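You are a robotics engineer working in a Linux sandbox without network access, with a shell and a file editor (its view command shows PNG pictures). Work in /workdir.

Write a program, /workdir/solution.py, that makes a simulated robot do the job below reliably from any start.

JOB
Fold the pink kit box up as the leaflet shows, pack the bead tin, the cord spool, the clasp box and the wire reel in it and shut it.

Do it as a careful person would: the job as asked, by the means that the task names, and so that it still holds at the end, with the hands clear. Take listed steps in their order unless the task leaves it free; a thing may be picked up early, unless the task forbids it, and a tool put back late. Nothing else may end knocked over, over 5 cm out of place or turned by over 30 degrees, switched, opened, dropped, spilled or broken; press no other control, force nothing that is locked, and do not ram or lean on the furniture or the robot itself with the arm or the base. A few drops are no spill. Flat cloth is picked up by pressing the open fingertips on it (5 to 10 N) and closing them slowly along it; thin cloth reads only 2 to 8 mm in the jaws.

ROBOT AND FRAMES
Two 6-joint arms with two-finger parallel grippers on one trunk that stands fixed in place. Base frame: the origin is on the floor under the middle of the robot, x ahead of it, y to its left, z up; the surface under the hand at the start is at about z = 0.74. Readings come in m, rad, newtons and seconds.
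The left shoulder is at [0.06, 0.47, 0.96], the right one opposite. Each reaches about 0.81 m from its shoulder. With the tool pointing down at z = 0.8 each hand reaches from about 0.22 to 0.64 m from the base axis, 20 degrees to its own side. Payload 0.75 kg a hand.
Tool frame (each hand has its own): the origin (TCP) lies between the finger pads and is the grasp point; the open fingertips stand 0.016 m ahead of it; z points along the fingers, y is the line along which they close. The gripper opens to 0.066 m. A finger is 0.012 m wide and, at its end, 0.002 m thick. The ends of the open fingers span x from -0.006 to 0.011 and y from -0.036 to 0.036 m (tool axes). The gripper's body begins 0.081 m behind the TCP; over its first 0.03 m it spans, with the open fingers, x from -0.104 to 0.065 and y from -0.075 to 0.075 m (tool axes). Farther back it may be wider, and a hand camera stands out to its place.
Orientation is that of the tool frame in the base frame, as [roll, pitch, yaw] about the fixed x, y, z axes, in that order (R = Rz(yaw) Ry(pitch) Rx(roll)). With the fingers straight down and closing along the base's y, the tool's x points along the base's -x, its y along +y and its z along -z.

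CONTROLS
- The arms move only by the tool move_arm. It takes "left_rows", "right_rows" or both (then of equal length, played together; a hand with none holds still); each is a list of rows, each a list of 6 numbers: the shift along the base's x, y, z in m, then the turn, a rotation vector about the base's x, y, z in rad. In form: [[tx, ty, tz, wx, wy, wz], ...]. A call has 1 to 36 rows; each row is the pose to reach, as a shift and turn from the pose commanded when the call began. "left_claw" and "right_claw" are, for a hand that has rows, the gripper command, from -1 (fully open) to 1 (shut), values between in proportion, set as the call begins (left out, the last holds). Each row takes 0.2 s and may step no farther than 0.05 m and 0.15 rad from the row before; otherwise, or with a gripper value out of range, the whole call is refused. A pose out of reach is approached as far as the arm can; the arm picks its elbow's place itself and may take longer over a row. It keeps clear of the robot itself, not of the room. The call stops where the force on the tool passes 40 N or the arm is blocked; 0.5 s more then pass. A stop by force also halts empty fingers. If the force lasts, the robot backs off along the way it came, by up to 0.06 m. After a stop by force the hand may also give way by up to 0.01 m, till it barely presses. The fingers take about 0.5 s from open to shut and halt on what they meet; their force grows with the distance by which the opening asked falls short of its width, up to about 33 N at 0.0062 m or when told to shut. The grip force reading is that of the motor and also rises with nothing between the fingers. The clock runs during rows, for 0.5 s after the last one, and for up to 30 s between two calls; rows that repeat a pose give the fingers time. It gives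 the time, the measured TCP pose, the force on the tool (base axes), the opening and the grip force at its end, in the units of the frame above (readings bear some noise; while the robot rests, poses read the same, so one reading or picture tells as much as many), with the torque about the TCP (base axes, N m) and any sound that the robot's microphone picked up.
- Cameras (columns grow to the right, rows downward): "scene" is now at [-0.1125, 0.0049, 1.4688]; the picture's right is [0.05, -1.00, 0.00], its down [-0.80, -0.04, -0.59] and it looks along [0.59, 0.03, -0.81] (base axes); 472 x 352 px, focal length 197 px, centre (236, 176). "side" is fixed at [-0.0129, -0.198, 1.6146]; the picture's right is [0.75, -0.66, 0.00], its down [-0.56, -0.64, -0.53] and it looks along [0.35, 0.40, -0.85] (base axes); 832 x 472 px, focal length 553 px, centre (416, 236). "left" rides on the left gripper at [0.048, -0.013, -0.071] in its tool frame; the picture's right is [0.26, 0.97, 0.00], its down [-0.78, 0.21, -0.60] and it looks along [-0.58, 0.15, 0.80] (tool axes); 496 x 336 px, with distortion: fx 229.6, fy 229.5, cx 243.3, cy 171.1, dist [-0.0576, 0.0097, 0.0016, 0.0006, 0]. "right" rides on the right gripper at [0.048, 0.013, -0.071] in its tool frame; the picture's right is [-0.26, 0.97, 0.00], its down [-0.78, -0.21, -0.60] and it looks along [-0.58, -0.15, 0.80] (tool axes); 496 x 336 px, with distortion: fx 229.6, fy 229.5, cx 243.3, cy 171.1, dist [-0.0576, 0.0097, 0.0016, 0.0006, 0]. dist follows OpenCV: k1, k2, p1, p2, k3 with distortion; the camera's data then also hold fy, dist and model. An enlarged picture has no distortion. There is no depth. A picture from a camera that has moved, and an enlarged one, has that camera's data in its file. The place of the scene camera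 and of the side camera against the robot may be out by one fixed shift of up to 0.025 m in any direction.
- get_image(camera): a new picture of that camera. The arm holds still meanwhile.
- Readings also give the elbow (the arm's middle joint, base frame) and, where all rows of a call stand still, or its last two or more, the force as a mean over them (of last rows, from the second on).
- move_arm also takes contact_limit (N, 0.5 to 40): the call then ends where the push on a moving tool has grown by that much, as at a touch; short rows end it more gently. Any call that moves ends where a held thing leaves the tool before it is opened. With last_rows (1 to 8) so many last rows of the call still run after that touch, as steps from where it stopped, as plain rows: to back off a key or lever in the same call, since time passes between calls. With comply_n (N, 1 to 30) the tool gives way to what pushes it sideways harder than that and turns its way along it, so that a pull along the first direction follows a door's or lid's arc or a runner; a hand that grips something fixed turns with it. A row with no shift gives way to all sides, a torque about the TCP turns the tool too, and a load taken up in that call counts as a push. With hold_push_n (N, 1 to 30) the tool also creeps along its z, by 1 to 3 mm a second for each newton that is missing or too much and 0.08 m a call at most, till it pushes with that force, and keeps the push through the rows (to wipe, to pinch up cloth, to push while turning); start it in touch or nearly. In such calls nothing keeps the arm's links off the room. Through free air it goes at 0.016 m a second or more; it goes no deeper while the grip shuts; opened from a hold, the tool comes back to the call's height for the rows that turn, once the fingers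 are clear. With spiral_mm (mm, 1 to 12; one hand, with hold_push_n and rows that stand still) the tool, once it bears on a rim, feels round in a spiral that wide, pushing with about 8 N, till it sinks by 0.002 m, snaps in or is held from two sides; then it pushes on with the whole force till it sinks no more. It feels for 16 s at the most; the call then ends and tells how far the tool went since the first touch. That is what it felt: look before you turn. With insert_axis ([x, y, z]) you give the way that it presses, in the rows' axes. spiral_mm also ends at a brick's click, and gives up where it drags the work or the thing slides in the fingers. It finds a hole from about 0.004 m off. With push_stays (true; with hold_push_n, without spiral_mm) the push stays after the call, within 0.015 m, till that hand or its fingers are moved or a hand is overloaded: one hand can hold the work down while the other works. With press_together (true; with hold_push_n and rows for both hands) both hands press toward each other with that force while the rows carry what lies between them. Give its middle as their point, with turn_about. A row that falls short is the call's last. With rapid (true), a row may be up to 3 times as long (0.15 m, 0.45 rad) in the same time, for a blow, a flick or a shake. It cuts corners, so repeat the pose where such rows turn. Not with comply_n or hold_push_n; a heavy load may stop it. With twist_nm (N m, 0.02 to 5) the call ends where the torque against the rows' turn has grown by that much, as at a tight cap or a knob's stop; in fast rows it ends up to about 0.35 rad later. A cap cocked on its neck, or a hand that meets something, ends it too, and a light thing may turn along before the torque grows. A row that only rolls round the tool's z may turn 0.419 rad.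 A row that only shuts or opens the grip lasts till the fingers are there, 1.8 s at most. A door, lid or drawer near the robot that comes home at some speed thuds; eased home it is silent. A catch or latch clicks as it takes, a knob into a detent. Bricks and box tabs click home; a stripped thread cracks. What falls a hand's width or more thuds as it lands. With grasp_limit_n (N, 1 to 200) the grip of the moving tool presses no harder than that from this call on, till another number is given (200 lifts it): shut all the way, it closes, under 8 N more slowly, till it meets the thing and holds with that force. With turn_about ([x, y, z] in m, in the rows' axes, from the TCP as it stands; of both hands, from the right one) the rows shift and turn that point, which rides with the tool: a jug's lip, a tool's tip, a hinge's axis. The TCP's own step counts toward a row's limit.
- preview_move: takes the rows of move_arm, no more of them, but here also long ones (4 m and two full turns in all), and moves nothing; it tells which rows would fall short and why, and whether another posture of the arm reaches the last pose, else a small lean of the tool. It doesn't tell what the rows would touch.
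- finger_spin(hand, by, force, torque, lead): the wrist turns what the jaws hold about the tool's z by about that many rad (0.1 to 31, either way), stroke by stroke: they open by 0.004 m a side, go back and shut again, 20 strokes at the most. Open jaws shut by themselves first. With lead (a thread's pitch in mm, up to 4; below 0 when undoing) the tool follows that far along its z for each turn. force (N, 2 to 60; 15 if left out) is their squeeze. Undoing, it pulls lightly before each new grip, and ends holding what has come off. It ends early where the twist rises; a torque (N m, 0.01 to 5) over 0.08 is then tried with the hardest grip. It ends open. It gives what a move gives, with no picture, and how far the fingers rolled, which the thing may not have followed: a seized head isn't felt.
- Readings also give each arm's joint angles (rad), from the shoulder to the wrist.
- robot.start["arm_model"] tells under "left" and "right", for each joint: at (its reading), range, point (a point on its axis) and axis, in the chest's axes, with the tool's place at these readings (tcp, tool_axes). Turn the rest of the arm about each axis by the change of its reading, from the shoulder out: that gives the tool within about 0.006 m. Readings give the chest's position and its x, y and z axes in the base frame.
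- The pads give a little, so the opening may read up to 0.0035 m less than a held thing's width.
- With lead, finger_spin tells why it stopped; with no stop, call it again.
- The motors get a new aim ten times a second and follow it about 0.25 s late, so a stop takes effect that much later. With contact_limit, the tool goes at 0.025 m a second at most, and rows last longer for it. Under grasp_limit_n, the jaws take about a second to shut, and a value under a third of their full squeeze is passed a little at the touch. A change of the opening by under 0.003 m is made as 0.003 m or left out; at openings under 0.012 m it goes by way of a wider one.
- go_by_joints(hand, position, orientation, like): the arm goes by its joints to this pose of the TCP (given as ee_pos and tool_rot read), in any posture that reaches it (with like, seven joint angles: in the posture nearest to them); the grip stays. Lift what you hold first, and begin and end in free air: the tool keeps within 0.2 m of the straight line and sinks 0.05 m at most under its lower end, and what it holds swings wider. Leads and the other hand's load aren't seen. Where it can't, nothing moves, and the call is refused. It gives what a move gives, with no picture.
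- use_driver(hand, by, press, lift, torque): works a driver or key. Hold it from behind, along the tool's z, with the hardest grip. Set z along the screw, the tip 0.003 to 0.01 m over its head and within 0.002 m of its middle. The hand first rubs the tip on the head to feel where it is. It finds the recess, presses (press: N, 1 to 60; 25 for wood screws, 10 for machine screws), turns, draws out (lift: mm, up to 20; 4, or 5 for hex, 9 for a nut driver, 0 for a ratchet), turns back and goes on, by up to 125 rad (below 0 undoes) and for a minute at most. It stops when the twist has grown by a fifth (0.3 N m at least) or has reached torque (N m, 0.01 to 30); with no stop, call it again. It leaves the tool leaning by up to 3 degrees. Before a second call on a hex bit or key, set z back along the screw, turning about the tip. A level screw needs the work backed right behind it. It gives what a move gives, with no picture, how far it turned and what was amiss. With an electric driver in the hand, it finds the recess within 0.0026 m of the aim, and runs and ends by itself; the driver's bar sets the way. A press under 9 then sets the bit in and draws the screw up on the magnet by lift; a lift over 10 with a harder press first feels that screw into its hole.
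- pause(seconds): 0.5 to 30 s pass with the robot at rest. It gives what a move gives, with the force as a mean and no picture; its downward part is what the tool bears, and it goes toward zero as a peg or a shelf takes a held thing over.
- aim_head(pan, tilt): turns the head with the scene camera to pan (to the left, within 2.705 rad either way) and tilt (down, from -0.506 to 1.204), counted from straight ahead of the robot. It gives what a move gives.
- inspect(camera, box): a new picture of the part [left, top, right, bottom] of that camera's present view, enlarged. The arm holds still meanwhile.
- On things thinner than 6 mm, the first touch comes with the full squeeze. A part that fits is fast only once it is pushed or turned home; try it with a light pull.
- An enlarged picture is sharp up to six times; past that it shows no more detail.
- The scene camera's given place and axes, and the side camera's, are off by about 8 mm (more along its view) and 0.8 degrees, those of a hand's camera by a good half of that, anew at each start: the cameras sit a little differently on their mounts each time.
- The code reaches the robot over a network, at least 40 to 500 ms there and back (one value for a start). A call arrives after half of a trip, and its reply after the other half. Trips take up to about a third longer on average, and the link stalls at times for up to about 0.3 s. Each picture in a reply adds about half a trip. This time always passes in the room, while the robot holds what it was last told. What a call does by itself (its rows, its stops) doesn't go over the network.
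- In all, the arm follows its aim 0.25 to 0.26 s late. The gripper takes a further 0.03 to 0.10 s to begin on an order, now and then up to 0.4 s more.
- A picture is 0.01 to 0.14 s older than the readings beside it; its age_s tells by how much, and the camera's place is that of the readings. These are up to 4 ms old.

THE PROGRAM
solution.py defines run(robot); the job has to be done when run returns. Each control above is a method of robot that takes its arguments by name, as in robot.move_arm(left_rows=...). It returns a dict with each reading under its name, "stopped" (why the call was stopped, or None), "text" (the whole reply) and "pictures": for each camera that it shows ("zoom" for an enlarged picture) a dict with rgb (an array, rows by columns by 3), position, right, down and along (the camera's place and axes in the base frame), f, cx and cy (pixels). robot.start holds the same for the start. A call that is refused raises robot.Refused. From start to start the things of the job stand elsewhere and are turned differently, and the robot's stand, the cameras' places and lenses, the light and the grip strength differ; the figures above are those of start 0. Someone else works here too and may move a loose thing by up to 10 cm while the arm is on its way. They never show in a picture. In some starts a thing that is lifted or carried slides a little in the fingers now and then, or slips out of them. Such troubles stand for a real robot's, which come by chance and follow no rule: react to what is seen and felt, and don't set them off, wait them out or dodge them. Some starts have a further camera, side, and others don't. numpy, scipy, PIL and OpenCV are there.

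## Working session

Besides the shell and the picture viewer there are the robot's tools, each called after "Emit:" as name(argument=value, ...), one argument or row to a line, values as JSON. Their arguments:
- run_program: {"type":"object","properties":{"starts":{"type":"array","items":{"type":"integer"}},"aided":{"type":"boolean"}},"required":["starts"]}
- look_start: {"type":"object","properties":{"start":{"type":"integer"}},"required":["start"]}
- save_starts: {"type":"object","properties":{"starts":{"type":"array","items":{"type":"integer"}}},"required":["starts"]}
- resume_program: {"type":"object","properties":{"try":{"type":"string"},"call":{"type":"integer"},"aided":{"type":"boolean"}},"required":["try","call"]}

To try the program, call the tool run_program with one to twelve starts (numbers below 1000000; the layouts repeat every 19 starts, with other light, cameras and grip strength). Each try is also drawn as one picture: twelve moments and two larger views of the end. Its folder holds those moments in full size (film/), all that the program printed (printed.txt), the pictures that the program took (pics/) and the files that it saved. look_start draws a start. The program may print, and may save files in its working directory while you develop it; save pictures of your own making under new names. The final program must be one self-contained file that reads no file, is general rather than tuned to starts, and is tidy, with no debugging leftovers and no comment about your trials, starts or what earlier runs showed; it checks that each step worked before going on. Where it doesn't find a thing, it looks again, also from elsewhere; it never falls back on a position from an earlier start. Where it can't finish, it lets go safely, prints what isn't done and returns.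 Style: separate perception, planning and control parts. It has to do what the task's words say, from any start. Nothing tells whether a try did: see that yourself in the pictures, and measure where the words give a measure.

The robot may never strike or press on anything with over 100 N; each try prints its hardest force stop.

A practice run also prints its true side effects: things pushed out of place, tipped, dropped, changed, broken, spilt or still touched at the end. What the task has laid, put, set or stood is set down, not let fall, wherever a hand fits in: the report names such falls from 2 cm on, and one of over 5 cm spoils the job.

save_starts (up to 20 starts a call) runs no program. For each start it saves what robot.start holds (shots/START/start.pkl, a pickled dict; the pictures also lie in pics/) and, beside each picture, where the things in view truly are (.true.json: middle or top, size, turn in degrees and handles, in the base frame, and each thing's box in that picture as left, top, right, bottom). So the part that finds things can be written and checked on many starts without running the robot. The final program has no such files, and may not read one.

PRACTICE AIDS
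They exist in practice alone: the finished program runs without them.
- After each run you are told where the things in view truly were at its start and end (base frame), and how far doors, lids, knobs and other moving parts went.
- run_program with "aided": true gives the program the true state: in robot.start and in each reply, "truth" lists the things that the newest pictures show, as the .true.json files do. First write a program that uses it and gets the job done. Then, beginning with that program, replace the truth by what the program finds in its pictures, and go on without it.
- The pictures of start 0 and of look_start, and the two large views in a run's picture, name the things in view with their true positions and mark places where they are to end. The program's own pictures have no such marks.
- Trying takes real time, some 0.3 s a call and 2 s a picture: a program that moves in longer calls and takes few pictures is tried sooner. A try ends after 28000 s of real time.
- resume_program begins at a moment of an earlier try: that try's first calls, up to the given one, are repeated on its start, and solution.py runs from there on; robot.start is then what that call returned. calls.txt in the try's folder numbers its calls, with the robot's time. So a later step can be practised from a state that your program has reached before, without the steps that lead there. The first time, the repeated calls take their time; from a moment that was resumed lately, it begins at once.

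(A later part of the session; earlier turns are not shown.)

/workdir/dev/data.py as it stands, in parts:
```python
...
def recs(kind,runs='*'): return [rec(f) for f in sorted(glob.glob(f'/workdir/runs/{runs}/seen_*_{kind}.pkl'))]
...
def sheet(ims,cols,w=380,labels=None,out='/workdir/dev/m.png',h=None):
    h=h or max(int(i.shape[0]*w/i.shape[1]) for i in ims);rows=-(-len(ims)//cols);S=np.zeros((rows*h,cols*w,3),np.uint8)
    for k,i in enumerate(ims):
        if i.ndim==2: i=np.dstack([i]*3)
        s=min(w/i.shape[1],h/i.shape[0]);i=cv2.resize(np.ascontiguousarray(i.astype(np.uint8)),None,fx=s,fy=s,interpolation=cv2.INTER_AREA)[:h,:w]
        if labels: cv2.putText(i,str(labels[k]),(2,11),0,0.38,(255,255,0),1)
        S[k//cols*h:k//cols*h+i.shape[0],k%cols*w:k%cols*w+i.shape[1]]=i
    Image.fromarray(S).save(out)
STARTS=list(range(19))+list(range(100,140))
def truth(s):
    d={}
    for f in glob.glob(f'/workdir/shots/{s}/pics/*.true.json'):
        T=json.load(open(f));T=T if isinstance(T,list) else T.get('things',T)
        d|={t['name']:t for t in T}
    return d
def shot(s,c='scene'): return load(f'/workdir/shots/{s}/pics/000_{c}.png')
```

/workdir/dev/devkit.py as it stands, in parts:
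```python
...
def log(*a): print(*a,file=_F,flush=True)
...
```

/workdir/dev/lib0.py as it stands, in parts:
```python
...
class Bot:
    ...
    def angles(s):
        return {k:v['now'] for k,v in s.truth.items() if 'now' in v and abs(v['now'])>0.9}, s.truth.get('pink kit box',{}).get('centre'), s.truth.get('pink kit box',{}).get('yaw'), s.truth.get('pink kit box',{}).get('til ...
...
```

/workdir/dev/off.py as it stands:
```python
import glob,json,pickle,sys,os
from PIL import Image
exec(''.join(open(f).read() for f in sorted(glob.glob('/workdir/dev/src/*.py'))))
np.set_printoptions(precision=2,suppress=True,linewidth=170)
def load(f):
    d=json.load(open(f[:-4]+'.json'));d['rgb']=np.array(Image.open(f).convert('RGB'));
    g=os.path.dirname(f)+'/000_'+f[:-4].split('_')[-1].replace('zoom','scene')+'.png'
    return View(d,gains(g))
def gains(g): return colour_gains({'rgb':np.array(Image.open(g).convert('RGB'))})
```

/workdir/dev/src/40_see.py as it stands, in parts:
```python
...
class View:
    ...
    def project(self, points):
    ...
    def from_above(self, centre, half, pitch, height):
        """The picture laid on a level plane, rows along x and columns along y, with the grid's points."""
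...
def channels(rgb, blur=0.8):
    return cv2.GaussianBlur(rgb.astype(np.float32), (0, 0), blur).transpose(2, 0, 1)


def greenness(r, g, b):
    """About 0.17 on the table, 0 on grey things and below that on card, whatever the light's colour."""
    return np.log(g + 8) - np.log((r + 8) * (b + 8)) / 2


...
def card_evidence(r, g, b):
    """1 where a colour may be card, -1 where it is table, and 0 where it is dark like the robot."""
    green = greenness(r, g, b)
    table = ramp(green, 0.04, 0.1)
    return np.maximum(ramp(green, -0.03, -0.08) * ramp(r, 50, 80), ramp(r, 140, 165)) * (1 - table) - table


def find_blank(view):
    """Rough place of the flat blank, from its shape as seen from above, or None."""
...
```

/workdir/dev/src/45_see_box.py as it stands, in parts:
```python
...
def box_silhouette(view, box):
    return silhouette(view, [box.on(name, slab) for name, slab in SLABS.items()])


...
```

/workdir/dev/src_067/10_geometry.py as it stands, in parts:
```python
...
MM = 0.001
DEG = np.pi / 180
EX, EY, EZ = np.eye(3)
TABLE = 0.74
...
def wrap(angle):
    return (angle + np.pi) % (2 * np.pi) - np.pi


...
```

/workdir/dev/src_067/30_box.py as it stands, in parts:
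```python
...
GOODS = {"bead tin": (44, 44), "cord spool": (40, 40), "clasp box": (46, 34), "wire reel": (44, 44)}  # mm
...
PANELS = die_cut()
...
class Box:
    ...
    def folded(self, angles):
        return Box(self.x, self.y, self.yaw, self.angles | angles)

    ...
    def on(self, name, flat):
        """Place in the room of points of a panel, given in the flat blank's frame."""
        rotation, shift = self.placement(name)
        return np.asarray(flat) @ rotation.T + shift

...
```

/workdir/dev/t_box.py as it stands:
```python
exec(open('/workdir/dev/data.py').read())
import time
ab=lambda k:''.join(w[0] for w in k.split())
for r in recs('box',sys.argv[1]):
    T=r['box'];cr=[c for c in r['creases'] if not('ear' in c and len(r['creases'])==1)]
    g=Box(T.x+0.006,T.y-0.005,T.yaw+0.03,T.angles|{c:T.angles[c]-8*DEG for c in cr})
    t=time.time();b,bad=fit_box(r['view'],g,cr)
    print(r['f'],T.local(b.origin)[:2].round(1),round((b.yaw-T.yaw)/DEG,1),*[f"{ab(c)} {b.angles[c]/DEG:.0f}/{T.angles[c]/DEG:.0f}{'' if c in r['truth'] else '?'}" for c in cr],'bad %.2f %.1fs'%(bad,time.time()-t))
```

```bash
cd /workdir/dev; for r in 066_start3 067_start8 067_start13 067_start14; do python3 t_box.py $r | sed 's/^0..//; s/ [0-9.]*s$//; s/  */ /g; s/bad /b/' | tr '\n' '|' | cut -c1-1500; echo; done
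cat > t_ear.py <<'E'
exec(open('/workdir/dev/data.py').read())
def ear_angle(view,box,ear,kind):
    r,g,b=channels(view.rgb,0.6)
    px=np.linalg.norm(box.origin-view.position)/view.focal[0]/MM
    k=cv2.getStructuringElement(cv2.MORPH_ELLIPSE,(int(8/px)|1,)*2)
    if kind==0: c=cv2.morphologyEx(np.log(r+8),cv2.MORPH_BLACKHAT,k)
    if kind==1: c=cv2.morphologyEx(greenness(r,g,b),cv2.MORPH_TOPHAT,k)
    if kind==2: c=np.abs(g-cv2.GaussianBlur(g,(0,0),1.5/px))
    if kind==3: c=np.abs(g-cv2.medianBlur(g,5))
    c=cv2.GaussianBlur(c,(0,0),1.5/px)
    p=PANELS[ear];A=np.arange(-40,130,2);S=[]
    top=p.pivot+np.outer(np.arange(10,42,2)*MM,p.outward)+EY*np.sign(p.pivot[1])*21*MM
    for a in A:
        u=view.project(box.folded({ear:a*DEG}).on(ear,top))-.5
        S.append(np.sqrt(map_coordinates(c,u.T[::-1],order=1)).mean()**2)
    S=np.array(S);i=S.argmax();return A[i],S[i]/S[abs(A-A[i])>16].max()
for sat in(1,1.45):
  for kind in range(4):
    out=[]
    for run in('066_start3','067_start1','067_start8','067_start13','067_start14'):
        R=recs('box',run)
        for i in(3,9):
            if i>=len(R): continue
            r=R[i];r['view'].rgb=np.clip(r['view'].rgb*sat,0,255)/np.float32(sat)
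            for e in PANELS:
                if 'ear' in e:
                    a,c=ear_angle(r['view'],r['box'],e,kind);out.append((a-r['box'].angles[e]/DEG,c))
    out=np.array(out);print(sat,kind,'wrong',(abs(out[:,0])>8).sum(),'of',len(out),np.where(abs(out[:,0])>8)[0]%8,'ratio',np.percentile(out[:,1],[0,20,50]))
E
python3 t_ear.py
```

```text
s3/144 [ 1.4 -0.4] -0.0 rs 13/14 b0.12|s3/154 [0.6 0. ] -0.0 rs 87/88 rfe -18/-18 rbe -19/-18 b0.09|s3/174 [1.4 0.4] 0.1 ls 14/13 b0.10|s3/184 [ 1. -0.2] 0.1 ls 86/86 lfe -12/-13 lbe 37/-13 b0.08|s3/201 [0.6 0. ] 0.1 b0.07|s3/210 [1. 0.4] 0.1 b0.07|s3/228 [0.6 0. ] 0.1 b0.07|s3/238 [1. 0.] 0.1 b0.06|s3/260 [1. 0.1] -0.3 fw 4/8 b0.08|s3/266 [ 1.2 -0.5] -0.0 fw 49/49 b0.04|s3/282 [0.4 0. ] -0.1 b0.04|s3/302 [0.5 0.5] -0.0 lf 19/13 b0.06|s3/313 [-0.9 -0.8] -0.2 lf 18/13? b0.04|s3/333 [-0.4 -0.4] 0.1 rlw 15/18 b0.05|s3/342 [-0. -0.] 0.1 rlw 88/89 b0.03|s3/362 [0. 0.] 0.1 llw 13/13 b0.04|s3/371 [-0.4 -0.6] 0.1 llw 90/90 b0.03|s3/390 [-0. -0.4] 0.3 l 14/2 b0.03|s3/399 [0. 0.4] 0.1 bw 40/-0? b0.05|s3/411 [0. 0.4] 0.1 b0.04|s3/413 [0. 0.] 0.1 b0.17|s3/431 [0.4 0.6] 0.1 b0.16|s3/433 [0. 0.4] 0.1 b0.20|s3/451 [ 0.4 -0. ] 0.3 b0.16|s3/453 [ 0.4 -0.4] 0.1 b0.08|s3/471 [ 0.6 -0.4] 0.1 b0.17|s3/473 [ 0.4 -0. ] -0.0 b0.19|s3/491 [-0. 0.4] 0.1 bw 40/41? lf 52/53 b0.18|s3/504 [-0.6 0. ] -0.1 l 67/68 lf 53/53 b0.09|s3/517 [ 0.6 -0. ] -0.1 l 74/82 b0.14|s3/526 [ 0.4 -0. ] -0.1 l 90/93 b0.10|s3/531 [0. 0.4] 0.1 l 90/93 b0.10|

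s8/130 [ 1. -0.4] -0.3 rs 12/13 b0.12|s8/139 [0.9 1. ] 0.1 rs 85/86 rfe -12/-13 rbe -14/-13 b0.09|s8/158 [1. 0.6] -0.0 ls 16/14 b0.11|s8/168 [0.6 0. ] -0.3 ls 86/87 lfe -13/-14 lbe -12/-14 b0.09|s8/184 [0.4 0.4] 0.1 b0.08|s8/193 [0.6 0.4] 0.1 b0.08|s8/211 [0.4 0. ] -0.3 b0.08|s8/220 [0.4 0. ] -0.3 b0.08|s8/241 [1.4 0.1] -0.4 fw 8/9 b0.05|s8/247 [ 1.6 -0.3] -0.1 fw 49/50 b0.04|s8/263 [0.6 0. ] -0.1 b0.04|s8/282 [1.2 1.2] -0.0 lf 26/14 b0.08|s8/293 [-0.6 -0.1] -0.0 lf 66/14? b0.03|s8/312 [-0.4 0. ] -0.3 rlw 15/15 b0.04|s8/322 [-0. -0.4] -0.1 rlw 85/86 b0.03|s8/341 [0. 0.4] -0.0 llw 17/17 b0.03|s8/352 [-0. -0.2] -0.2 llw 89/17? b0.03|s8/371 [ 0.6 -0.4] -0.3 l 14/2 b0.15|s8/380 [ 0.6 -1. ] -1.3 bw 30/-0? b0.43|s8/392 [-0. -0.4] -0.3 b0.45|s8/394 [-0. -0.2] -0.4 b0.17|s8/411 [ 0.4 -0.2] -0.2 b0.16|s8/413 [0. 0.] -0.1 b0.18|s8/430 [-0. -0.2] -0.2 b0.16|s8/432 [-0. -0.6] -0.0 b0.04|s8/449 [-0. -0.2] -0.2 b0.16|s8/451 [-0. -0.2] -0.2 b0.16|s8/468 [0. 0.] 0.1 bw 42/43? lf 52/54 b0.18|s8/481 [ 0.4 -1. ] -0.1 l 67/67 lf 53/54 b0.08|s8/494 [ 1.4 -0. ] 0.2 l 78/82 b0.13|s8/504 [0.4 0.4] -0.0 l 90/93? b0.09|s8/509 [ 0.4 -0.4] -0.1 l 90/93 b0.10|

s13/145 [2. 0.1] -0.3 rs 13/15 b0.12|s13/154 [2. 1.1] 0.1 rs 86/87 rfe -16/-17 rbe -18/-17 b0.10|s13/173 [2.3 1.1] 0.1 ls 14/13 b0.10|s13/185 [1.6 0.1] -0.1 ls 88/89 lfe -21/-23 lbe -20/-23 b0.08|s13/202 [2. 0.5] 0.3 b0.07|s13/211 [2. 0.5] 0.3 b0.07|s13/229 [1.4 0.1] -0.3 b0.08|s13/238 [1.6 0.1] -0.3 b0.08|s13/259 [1.8 0.5] -0.4 fw 6/9 b0.07|s13/265 [2. 0.2] -0.1 fw 48/49 b0.04|s13/281 [1.4 0.5] -0.0 b0.04|s13/300 [1.2 1.2] -0.0 lf 24/13 b0.07|s13/310 [-0.1 0.4] -0.1 lf 19/13? b0.04|s13/329 [ 0.6 -0.4] 0.1 rlw 12/15 b0.05|s13/338 [1. 0.4] -0.0 rlw 89/90 b0.04|s13/357 [1. 0.4] 0.1 llw 13/13 b0.04|s13/369 [1. 0.4] -0.0 llw 93/94 b0.03|s13/388 [1.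 0.4] 0.1 l 16/3 b0.04|s13/397 [ 0.6 -0. ] 0.1 bw 42/-0? b0.04|s13/409 [ 0.6 -0. ] 0.1 b0.04|s13/411 [0.6 0.4] -0.0 b0.04|s13/428 [ 1. -0.2] -0.2 b0.03|s13/430 [ 0.6 -0. ] -0.0 b0.04|s13/447 [ 0.6 -0.2] -0.4 b0.03|s13/449 [ 1. -0.6] -0.0 b0.05|s13/466 [ 0.4 -0.4] 0.1 b0.03|s13/468 [ 0.6 -0. ] -0.0 b0.21|s13/485 [-0.2 -1.2] -0.2 bw 41/42? lf 52/52 b0.14|s13/498 [ 0. -1.] -0.4 l 70/70 lf 52/52 b0.10|s13/511 [ 0.6 -1. ] 0.5 l 74/82 b0.14|s13/520 [ 0. -0.4] -0.0 l 90/93 b0.09|s13/525 [ 0.4 -0.6] -0.1 l 90/93 b0.09|

s14/140 [-5. -0.6] 3.6 rs 15/15 b0.12|s14/149 [-5.1 0.8] 3.6 rs 85/86 rfe -11/-12 rbe 26/-12 b0.10|s14/168 [-4.6 0.9] 3.6 ls 16/13 b0.11|s14/179 [-4.5 0.1] 3.3 ls 86/86 lfe -11/-12 lbe -11/-12 b0.09|

1 0 wrong 19 of 36 [2 3 4 5 7 1 3 5 3 7 0 2 3 4 5 7 1 2 3] ratio [1.02 1.2  1.44]
1 1 wrong 22 of 36 [0 1 2 3 5 0 1 2 3 5 0 1 2 3 5 0 1 2 3 0 2 3] ratio [1.   1.14 1.55]
1 2 wrong 8 of 36 [5 5 5 5 0 1 2 3] ratio [1.03 2.72 3.76]
1 3 wrong 8 of 36 [5 5 5 5 0 1 2 3] ratio [1.02 3.22 4.99]
1.45 0 wrong 17 of 36 [2 3 4 5 3 5 3 0 2 3 4 5 6 7 1 2 3] ratio [1.01 1.29 1.77]
1.45 1 wrong 23 of 36 [0 1 2 3 5 0 1 2 3 5 0 1 2 3 5 0 1 2 3 0 1 2 3] ratio [1.   1.14 1.62]
1.45 2 wrong 8 of 36 [5 5 5 5 0 1 2 3] ratio [1.03 2.34 3.2 ]
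1.45 3 wrong 8 of 36 [5 5 5 5 0 1 2 3] ratio [1.02 2.29 3.91]
```

```bash
cd /workdir/dev; python3 - <<'E'
exec(open('/workdir/dev/data.py').read())
B=recs('board');G=recs('goods');L=recs('below');print(len(B),len(G),len(L))
R=[B[0],B[7],B[-2],G[5],G[9],G[19],G[29],G[38],L[0],L[2],L[5],L[11]]
sheet([np.clip(r['view'].rgb,0,255) for r in R],4,330,[r['f']+r.get('name','') for r in R],h=246)
E
```

```text
29 40 16
```

View /workdir/dev/m.png

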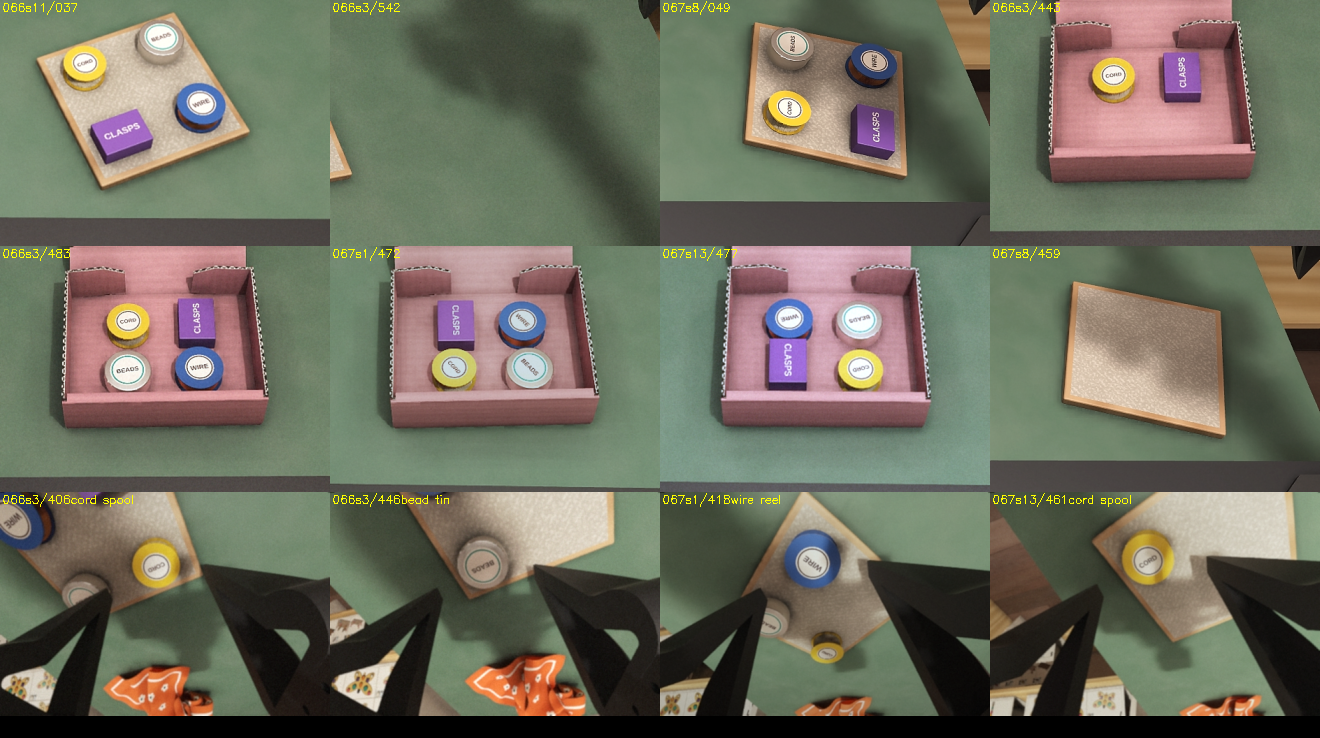

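```bash
cd /workdir/dev; python3 - <<'E'
exec(open('/workdir/dev/data.py').read())
for L in range(19):
    d={}
    for s in STARTS:
        if s%19==L: d|=truth(s)
    o=[k for k in d if not k.startswith('pink') and k not in GOODS and k!='goods board']
    print(L,[(k[:12],d[k]['centre'][:2],d[k]['yaw']) for k in o])
    if L==18: print(d['kit box leaflet'])
ims=[]
for s in(113,137,133,115):
    v=shot(s);top,_=v.from_above((0.5,0.0),0.65,0.003,TABLE);top=np.ascontiguousarray(np.clip(top,0,255).astype(np.uint8))
    for x in(.3,.4,.5,.6,.7):
        for y in np.arange(-.6,.61,.1): cv2.circle(top,(int((y+.65)/.003),int((x+.15)/.003)),1,(0,0,255) if abs(x-.5)>.01 and abs(y)>.01 else(255,0,0),-1)
    ims.append(top[::-1,::-1][80:-95])
sheet(ims,2,560,(113,137,133,115))
E
```

```text
0 []
1 []
2 []
3 []
4 []
5 []
6 []
7 []
8 []
9 []
10 []
11 []
12 []
13 []
14 []
15 []
16 []
17 []
18 []Traceback (most recent call last):
  File "<stdin>", line 8, in <module>
KeyError: 'kit box leaflet'
```

View /workdir/dev/m.png

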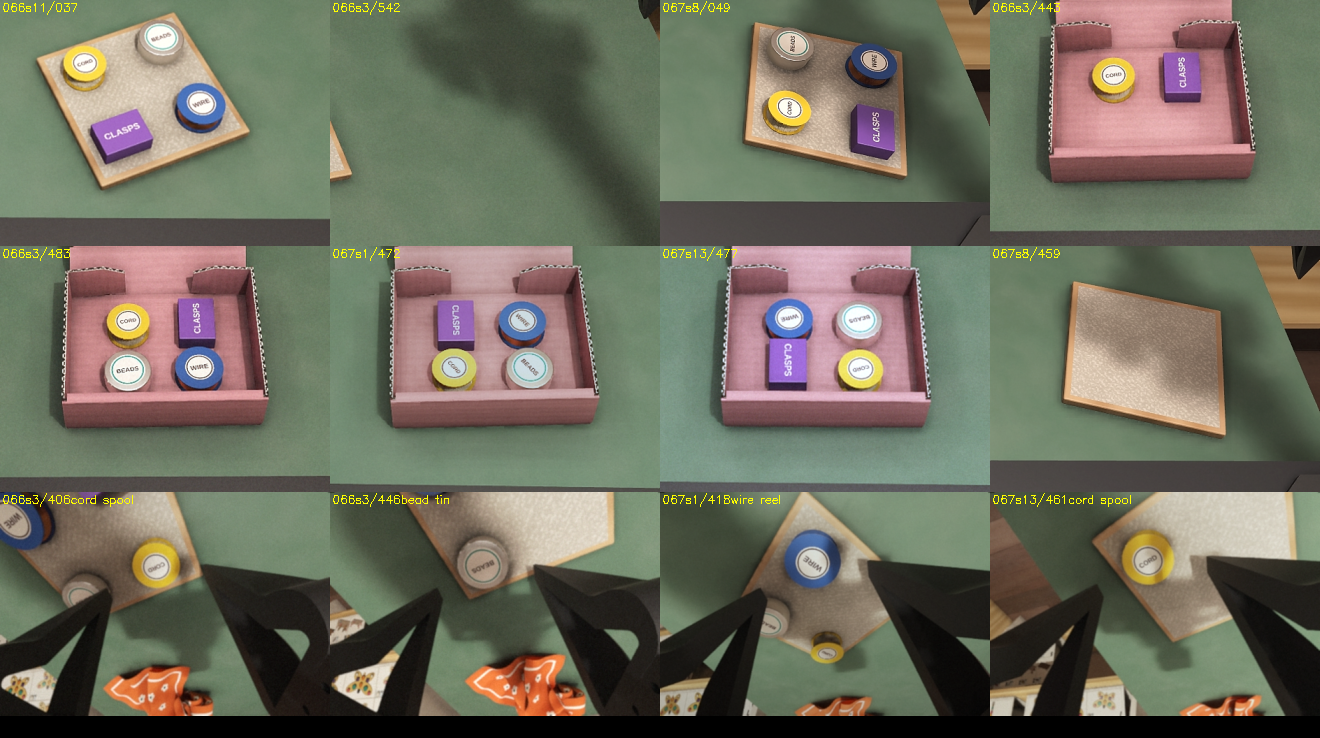

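```bash
cd /workdir/dev; python3 - <<'E'
exec(open('/workdir/dev/data.py').read())
seen=set()
for r in recs('wide')+recs('box'):
    t=r['truth'].get('kit box leaflet');k=r['f'].split('/')[0]
    if t and k not in seen: seen.add(k);print(k,t if len(seen)==1 else (t['centre'],t['yaw']))
ims=[];S=(113,4,133,115,107,112)
for s in S:
    v=shot(s);T=truth(s)['pink kit box'];b=find_blank(v);v.position=v.position+[T['centre'][0]-b.x,T['centre'][1]-b.y,0]
    top,_=v.from_above((0.5,0.0),0.65,0.003,TABLE);top=np.ascontiguousarray(np.clip(top,0,255).astype(np.uint8))
    for x in(.3,.4,.5,.6,.7):
        for y in np.arange(-.6,.61,.1): cv2.circle(top,(int((y+.65)/.003),int((x+.15)/.003)),1,(0,0,255) if abs(x-.5)>.01 and abs(y)>.01 else(255,0,0),-1)
    ims.append(top[::-1,::-1][90:-110])
sheet(ims,3,434,S)
bad=[]
for s in STARTS:
    T=truth(s)['pink kit box'];b=find_blank(shot(s))
    if b is None or np.hypot(T['centre'][0]-b.x,T['centre'][1]-b.y)>0.055 or abs(wrap(b.yaw-(T['yaw']+90)*DEG))>0.08: bad.append((s,b and (b.x-T['centre'][0],b.y-T['centre'][1],b.yaw/DEG-T['yaw']-90)))
print('find_blank bad',bad)
E
```

```text
066s3 {'name': 'kit box leaflet', 'centre': [0.528, 0.558, 0.873], 'size': [0.42, 0.193, 0.265], 'yaw': -89.0, 'tilt': 0, 'foot_top_z': [0.74, 1.005]}
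067s0 ([0.533, 0.625, 0.873], -80.0)
067s1 ([0.559, 0.494, 0.873], -82.0)
067s13 ([0.61, 0.579, 0.873], -88.0)
067s14 ([0.537, 0.508, 0.873], -87.0)
find_blank bad []
```

View /workdir/dev/m.png

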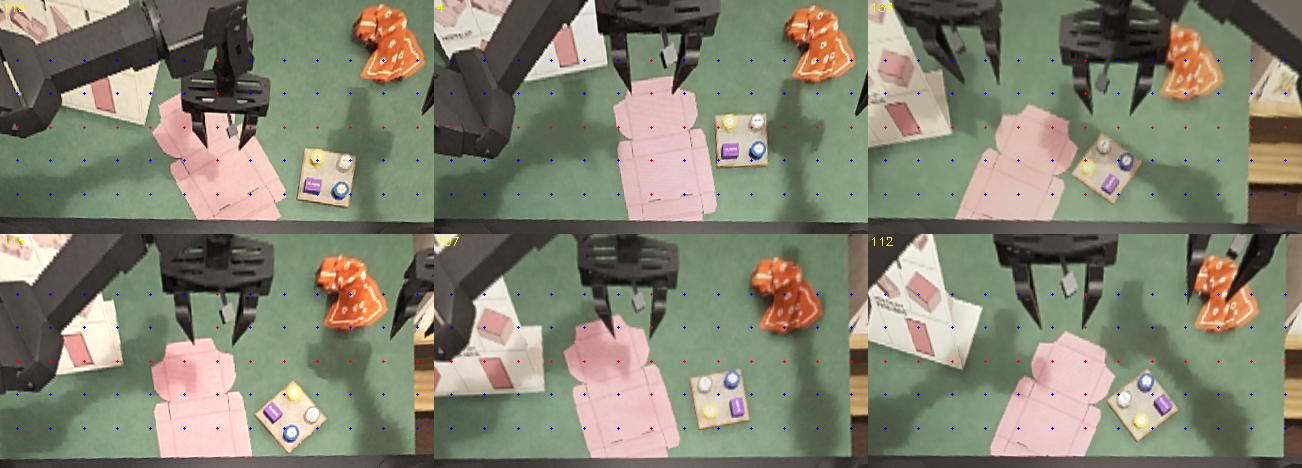

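```bash
cd /workdir/dev
cat >> data.py <<'E'
def overlay(v,b,k=3):
    im=cv2.resize(np.clip(v.rgb,0,255).astype(np.uint8),None,fx=k,fy=k,interpolation=cv2.INTER_CUBIC)
    for n,s in SLABS.items(): cv2.polylines(im,[cv2.convexHull(np.int32(np.round(v.project(b.on(n,s))*k-.5)))],True,(0,0,255),1)
    return im
E
python3 - <<'E'
exec(open('/workdir/dev/data.py').read())
R=recs('box','066_start3');r=R[14];a=overlay(r['view'],r['box'])[60:560,380:1040]
print(r['box'].angles['lid flap']/DEG,R[13]['truth']['lid flap'],r['view'].position)
r=R[-1];b=overlay(r['view'],r['box'],2)[60:700,180:820]
sheet([a,b],2,640,h=560)
E
```

```text
52.8 {'name': 'pink kit box lid flap', 'centre': [0.563, 0.007, 0.757], 'handles': [[0.57, 0.007, 0.766]], 'moves': 'turns', 'axis': [0.01, -1.0, 0.0], 'pivot': [0.551, 0.007, 0.741], 'now': 52.8, 'shut_open': [90.0, 0.0]} [-0.14  0.01  1.48]
```

View /workdir/dev/m.png

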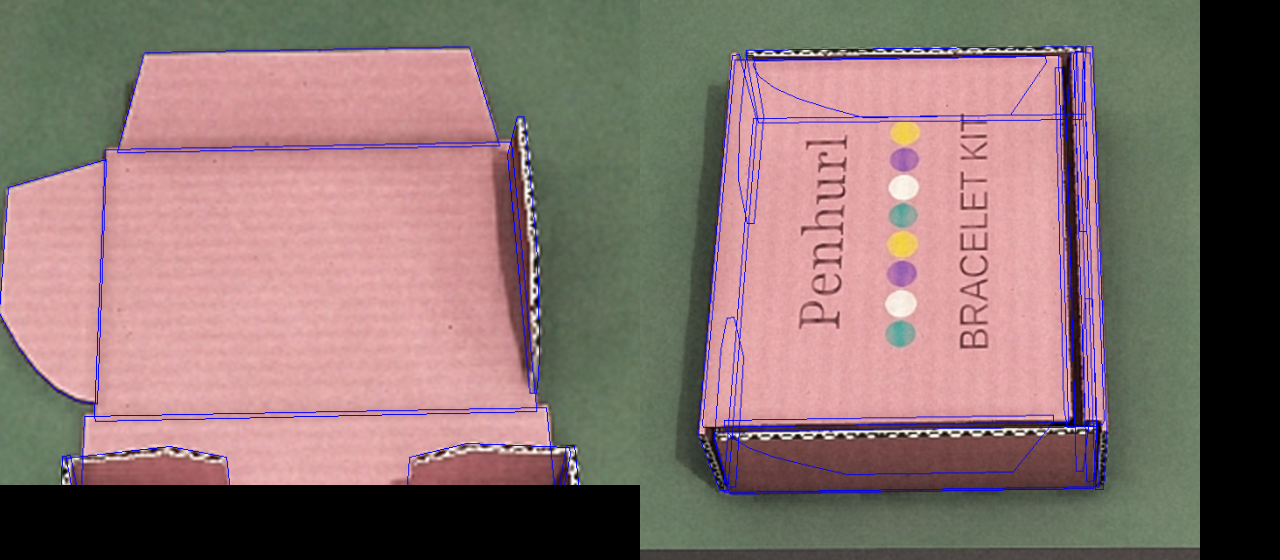

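```bash
cd /workdir/dev; python3 - <<'E'
exec(open('/workdir/dev/data.py').read())
for run in('066_start3','067_start1','067_start13','067_start8'):
  R=recs('box',run)
  for i in(12,14):
    r=R[i];v=r['view'];e=card_evidence(*channels(v.rgb,0.7));b=r['box']
    S=np.array([np.vdot(box_silhouette(v,b.folded({'lid flap':a*DEG})),e) for a in range(0,100,8)]);print(run,i,(S-S.max()).round(),v.project(b.folded({'lid flap':.9}).on('lid flap',[.2916,0,0])))
E
```

```text
066_start3 12 [ -525.  -209.     0.  -103.  -203.  -246.  -245.  -177.   -42.   -87.  -375.  -729. -1150.] [256.82  35.68]
066_start3 14 [ -996.  -652.  -364.  -149.   -22.    -8.    -1.     0.  -111.  -317.  -608.  -969. -1402.] [232.22  37.17]
067_start1 12 [ -503.  -172.     0.  -156.  -271.  -323.  -323.  -254.  -104.   -25.  -305.  -662. -1089.] [255.75  37.41]
067_start1 14 [-1120.  -758.  -457.  -230.   -69.    -8.     0.   -33.  -159.  -369.  -662. -1031. -1469.] [233.1   36.04]
067_start13 12 [ -621.  -300.   -51.   -52.  -143.  -180.  -173.  -103.     0.  -149.  -441.  -797. -1222.] [260.56  39.86]
067_start13 14 [-1078.  -729.  -441.  -226.   -72.    -7.     0.   -46.  -175.  -383.  -673. -1034. -1463.] [233.34  38.64]
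067_start8 12 [ -718.  -369.   -84.   -27.  -136.  -182.  -179.  -121.     0.   -61.  -353.  -718. -1148.] [263.91  38.33]
067_start8 14 [-1151.  -772.  -456.  -210.   -41.    -2.     0.    -5.  -107.  -309.  -594.  -958. -1398.] [230.95  35.59]
```

```bash
cd /workdir/dev; python3 - <<'E'
exec(open('/workdir/dev/data.py').read())
R=recs('box','067_start1');ims=[]
for i in(12,13,14):
    r=R[i];ims.append(overlay(r['view'],r['box'].folded({'lid flap':42*DEG}),2)[30:400,230:830])
sheet(ims,3,440)
E
grep -E "lid flap|lf=" ../runs/067_start1/out.txt | head -5 | cut -c1-200;  grep -E "^lid flap" ../runs/067_start{8,13}/out.txt | cut -c1-200; ls ../runs/067_start1/pics | grep -E "^3[2-6].*png" | tr '\n' ' '
```

```text
box [295 t613] iw=98 lbe=85 llw=1 ls=89 l=2 lf=13 rbe=88 rs=89 [0.311, 0.005, 0.744] -6.0 tilt 2
lid flap 4 N 103 [300 t623] iw=98 lbe=85 llw=1 ls=89 lf=92 rbe=88 rs=89 [0.307, 0.011, 0.742] -8.0 tilt 0 ('l', array([167. ,   2.1,   4.8]), array([ 1.6, -2.2, 13.7]), 50.4) ('r', array([251.4, -37.2
   (unseen) lid flap
box [326 t666] iw=98 lbe=85 llw=2 ls=89 lf=41 rbe=88 rlw=16 rs=89 [0.307, 0.008, 0.742] 2.0 tilt 1
right lid wing 4 N 150 [329 t676] iw=98 lbe=85 llw=2 ls=89 lf=41 rbe=88 rlw=153 rs=89 [0.306, 0.01, 0.742] 2.0 tilt 0 ('l', array([182.1,  17.3,   4.3]), array([ 3.6, -2.8, 15.6]), 50.4) ('r', array([
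../runs/067_start8/out.txt:lid flap 4 N 101 [286 t587] iw=100 lbe=86 llw=1 ls=89 lf=96 rbe=91 rs=89 [0.317, 0.001, 0.742] -11.0 tilt 0 ('l', array([165.5,   4.2,   5.9]), array([-1.8,  0.7, 17. ]), 50
../runs/067_start13/out.txt:lid flap 4 N 101 [303 t598] iw=99 lbe=84 ls=90 lf=93 rbe=82 rs=89 [0.303, 0.007, 0.742] -10.0 tilt 0 ('l', array([166.4,   0.8,   8.1]), array([ 1. , -2.4, 14.5]), 50.5) ('
334_zoom.png 339_zoom.png 345_zoom.png 347_zoom.png 366_zoom.png 
```

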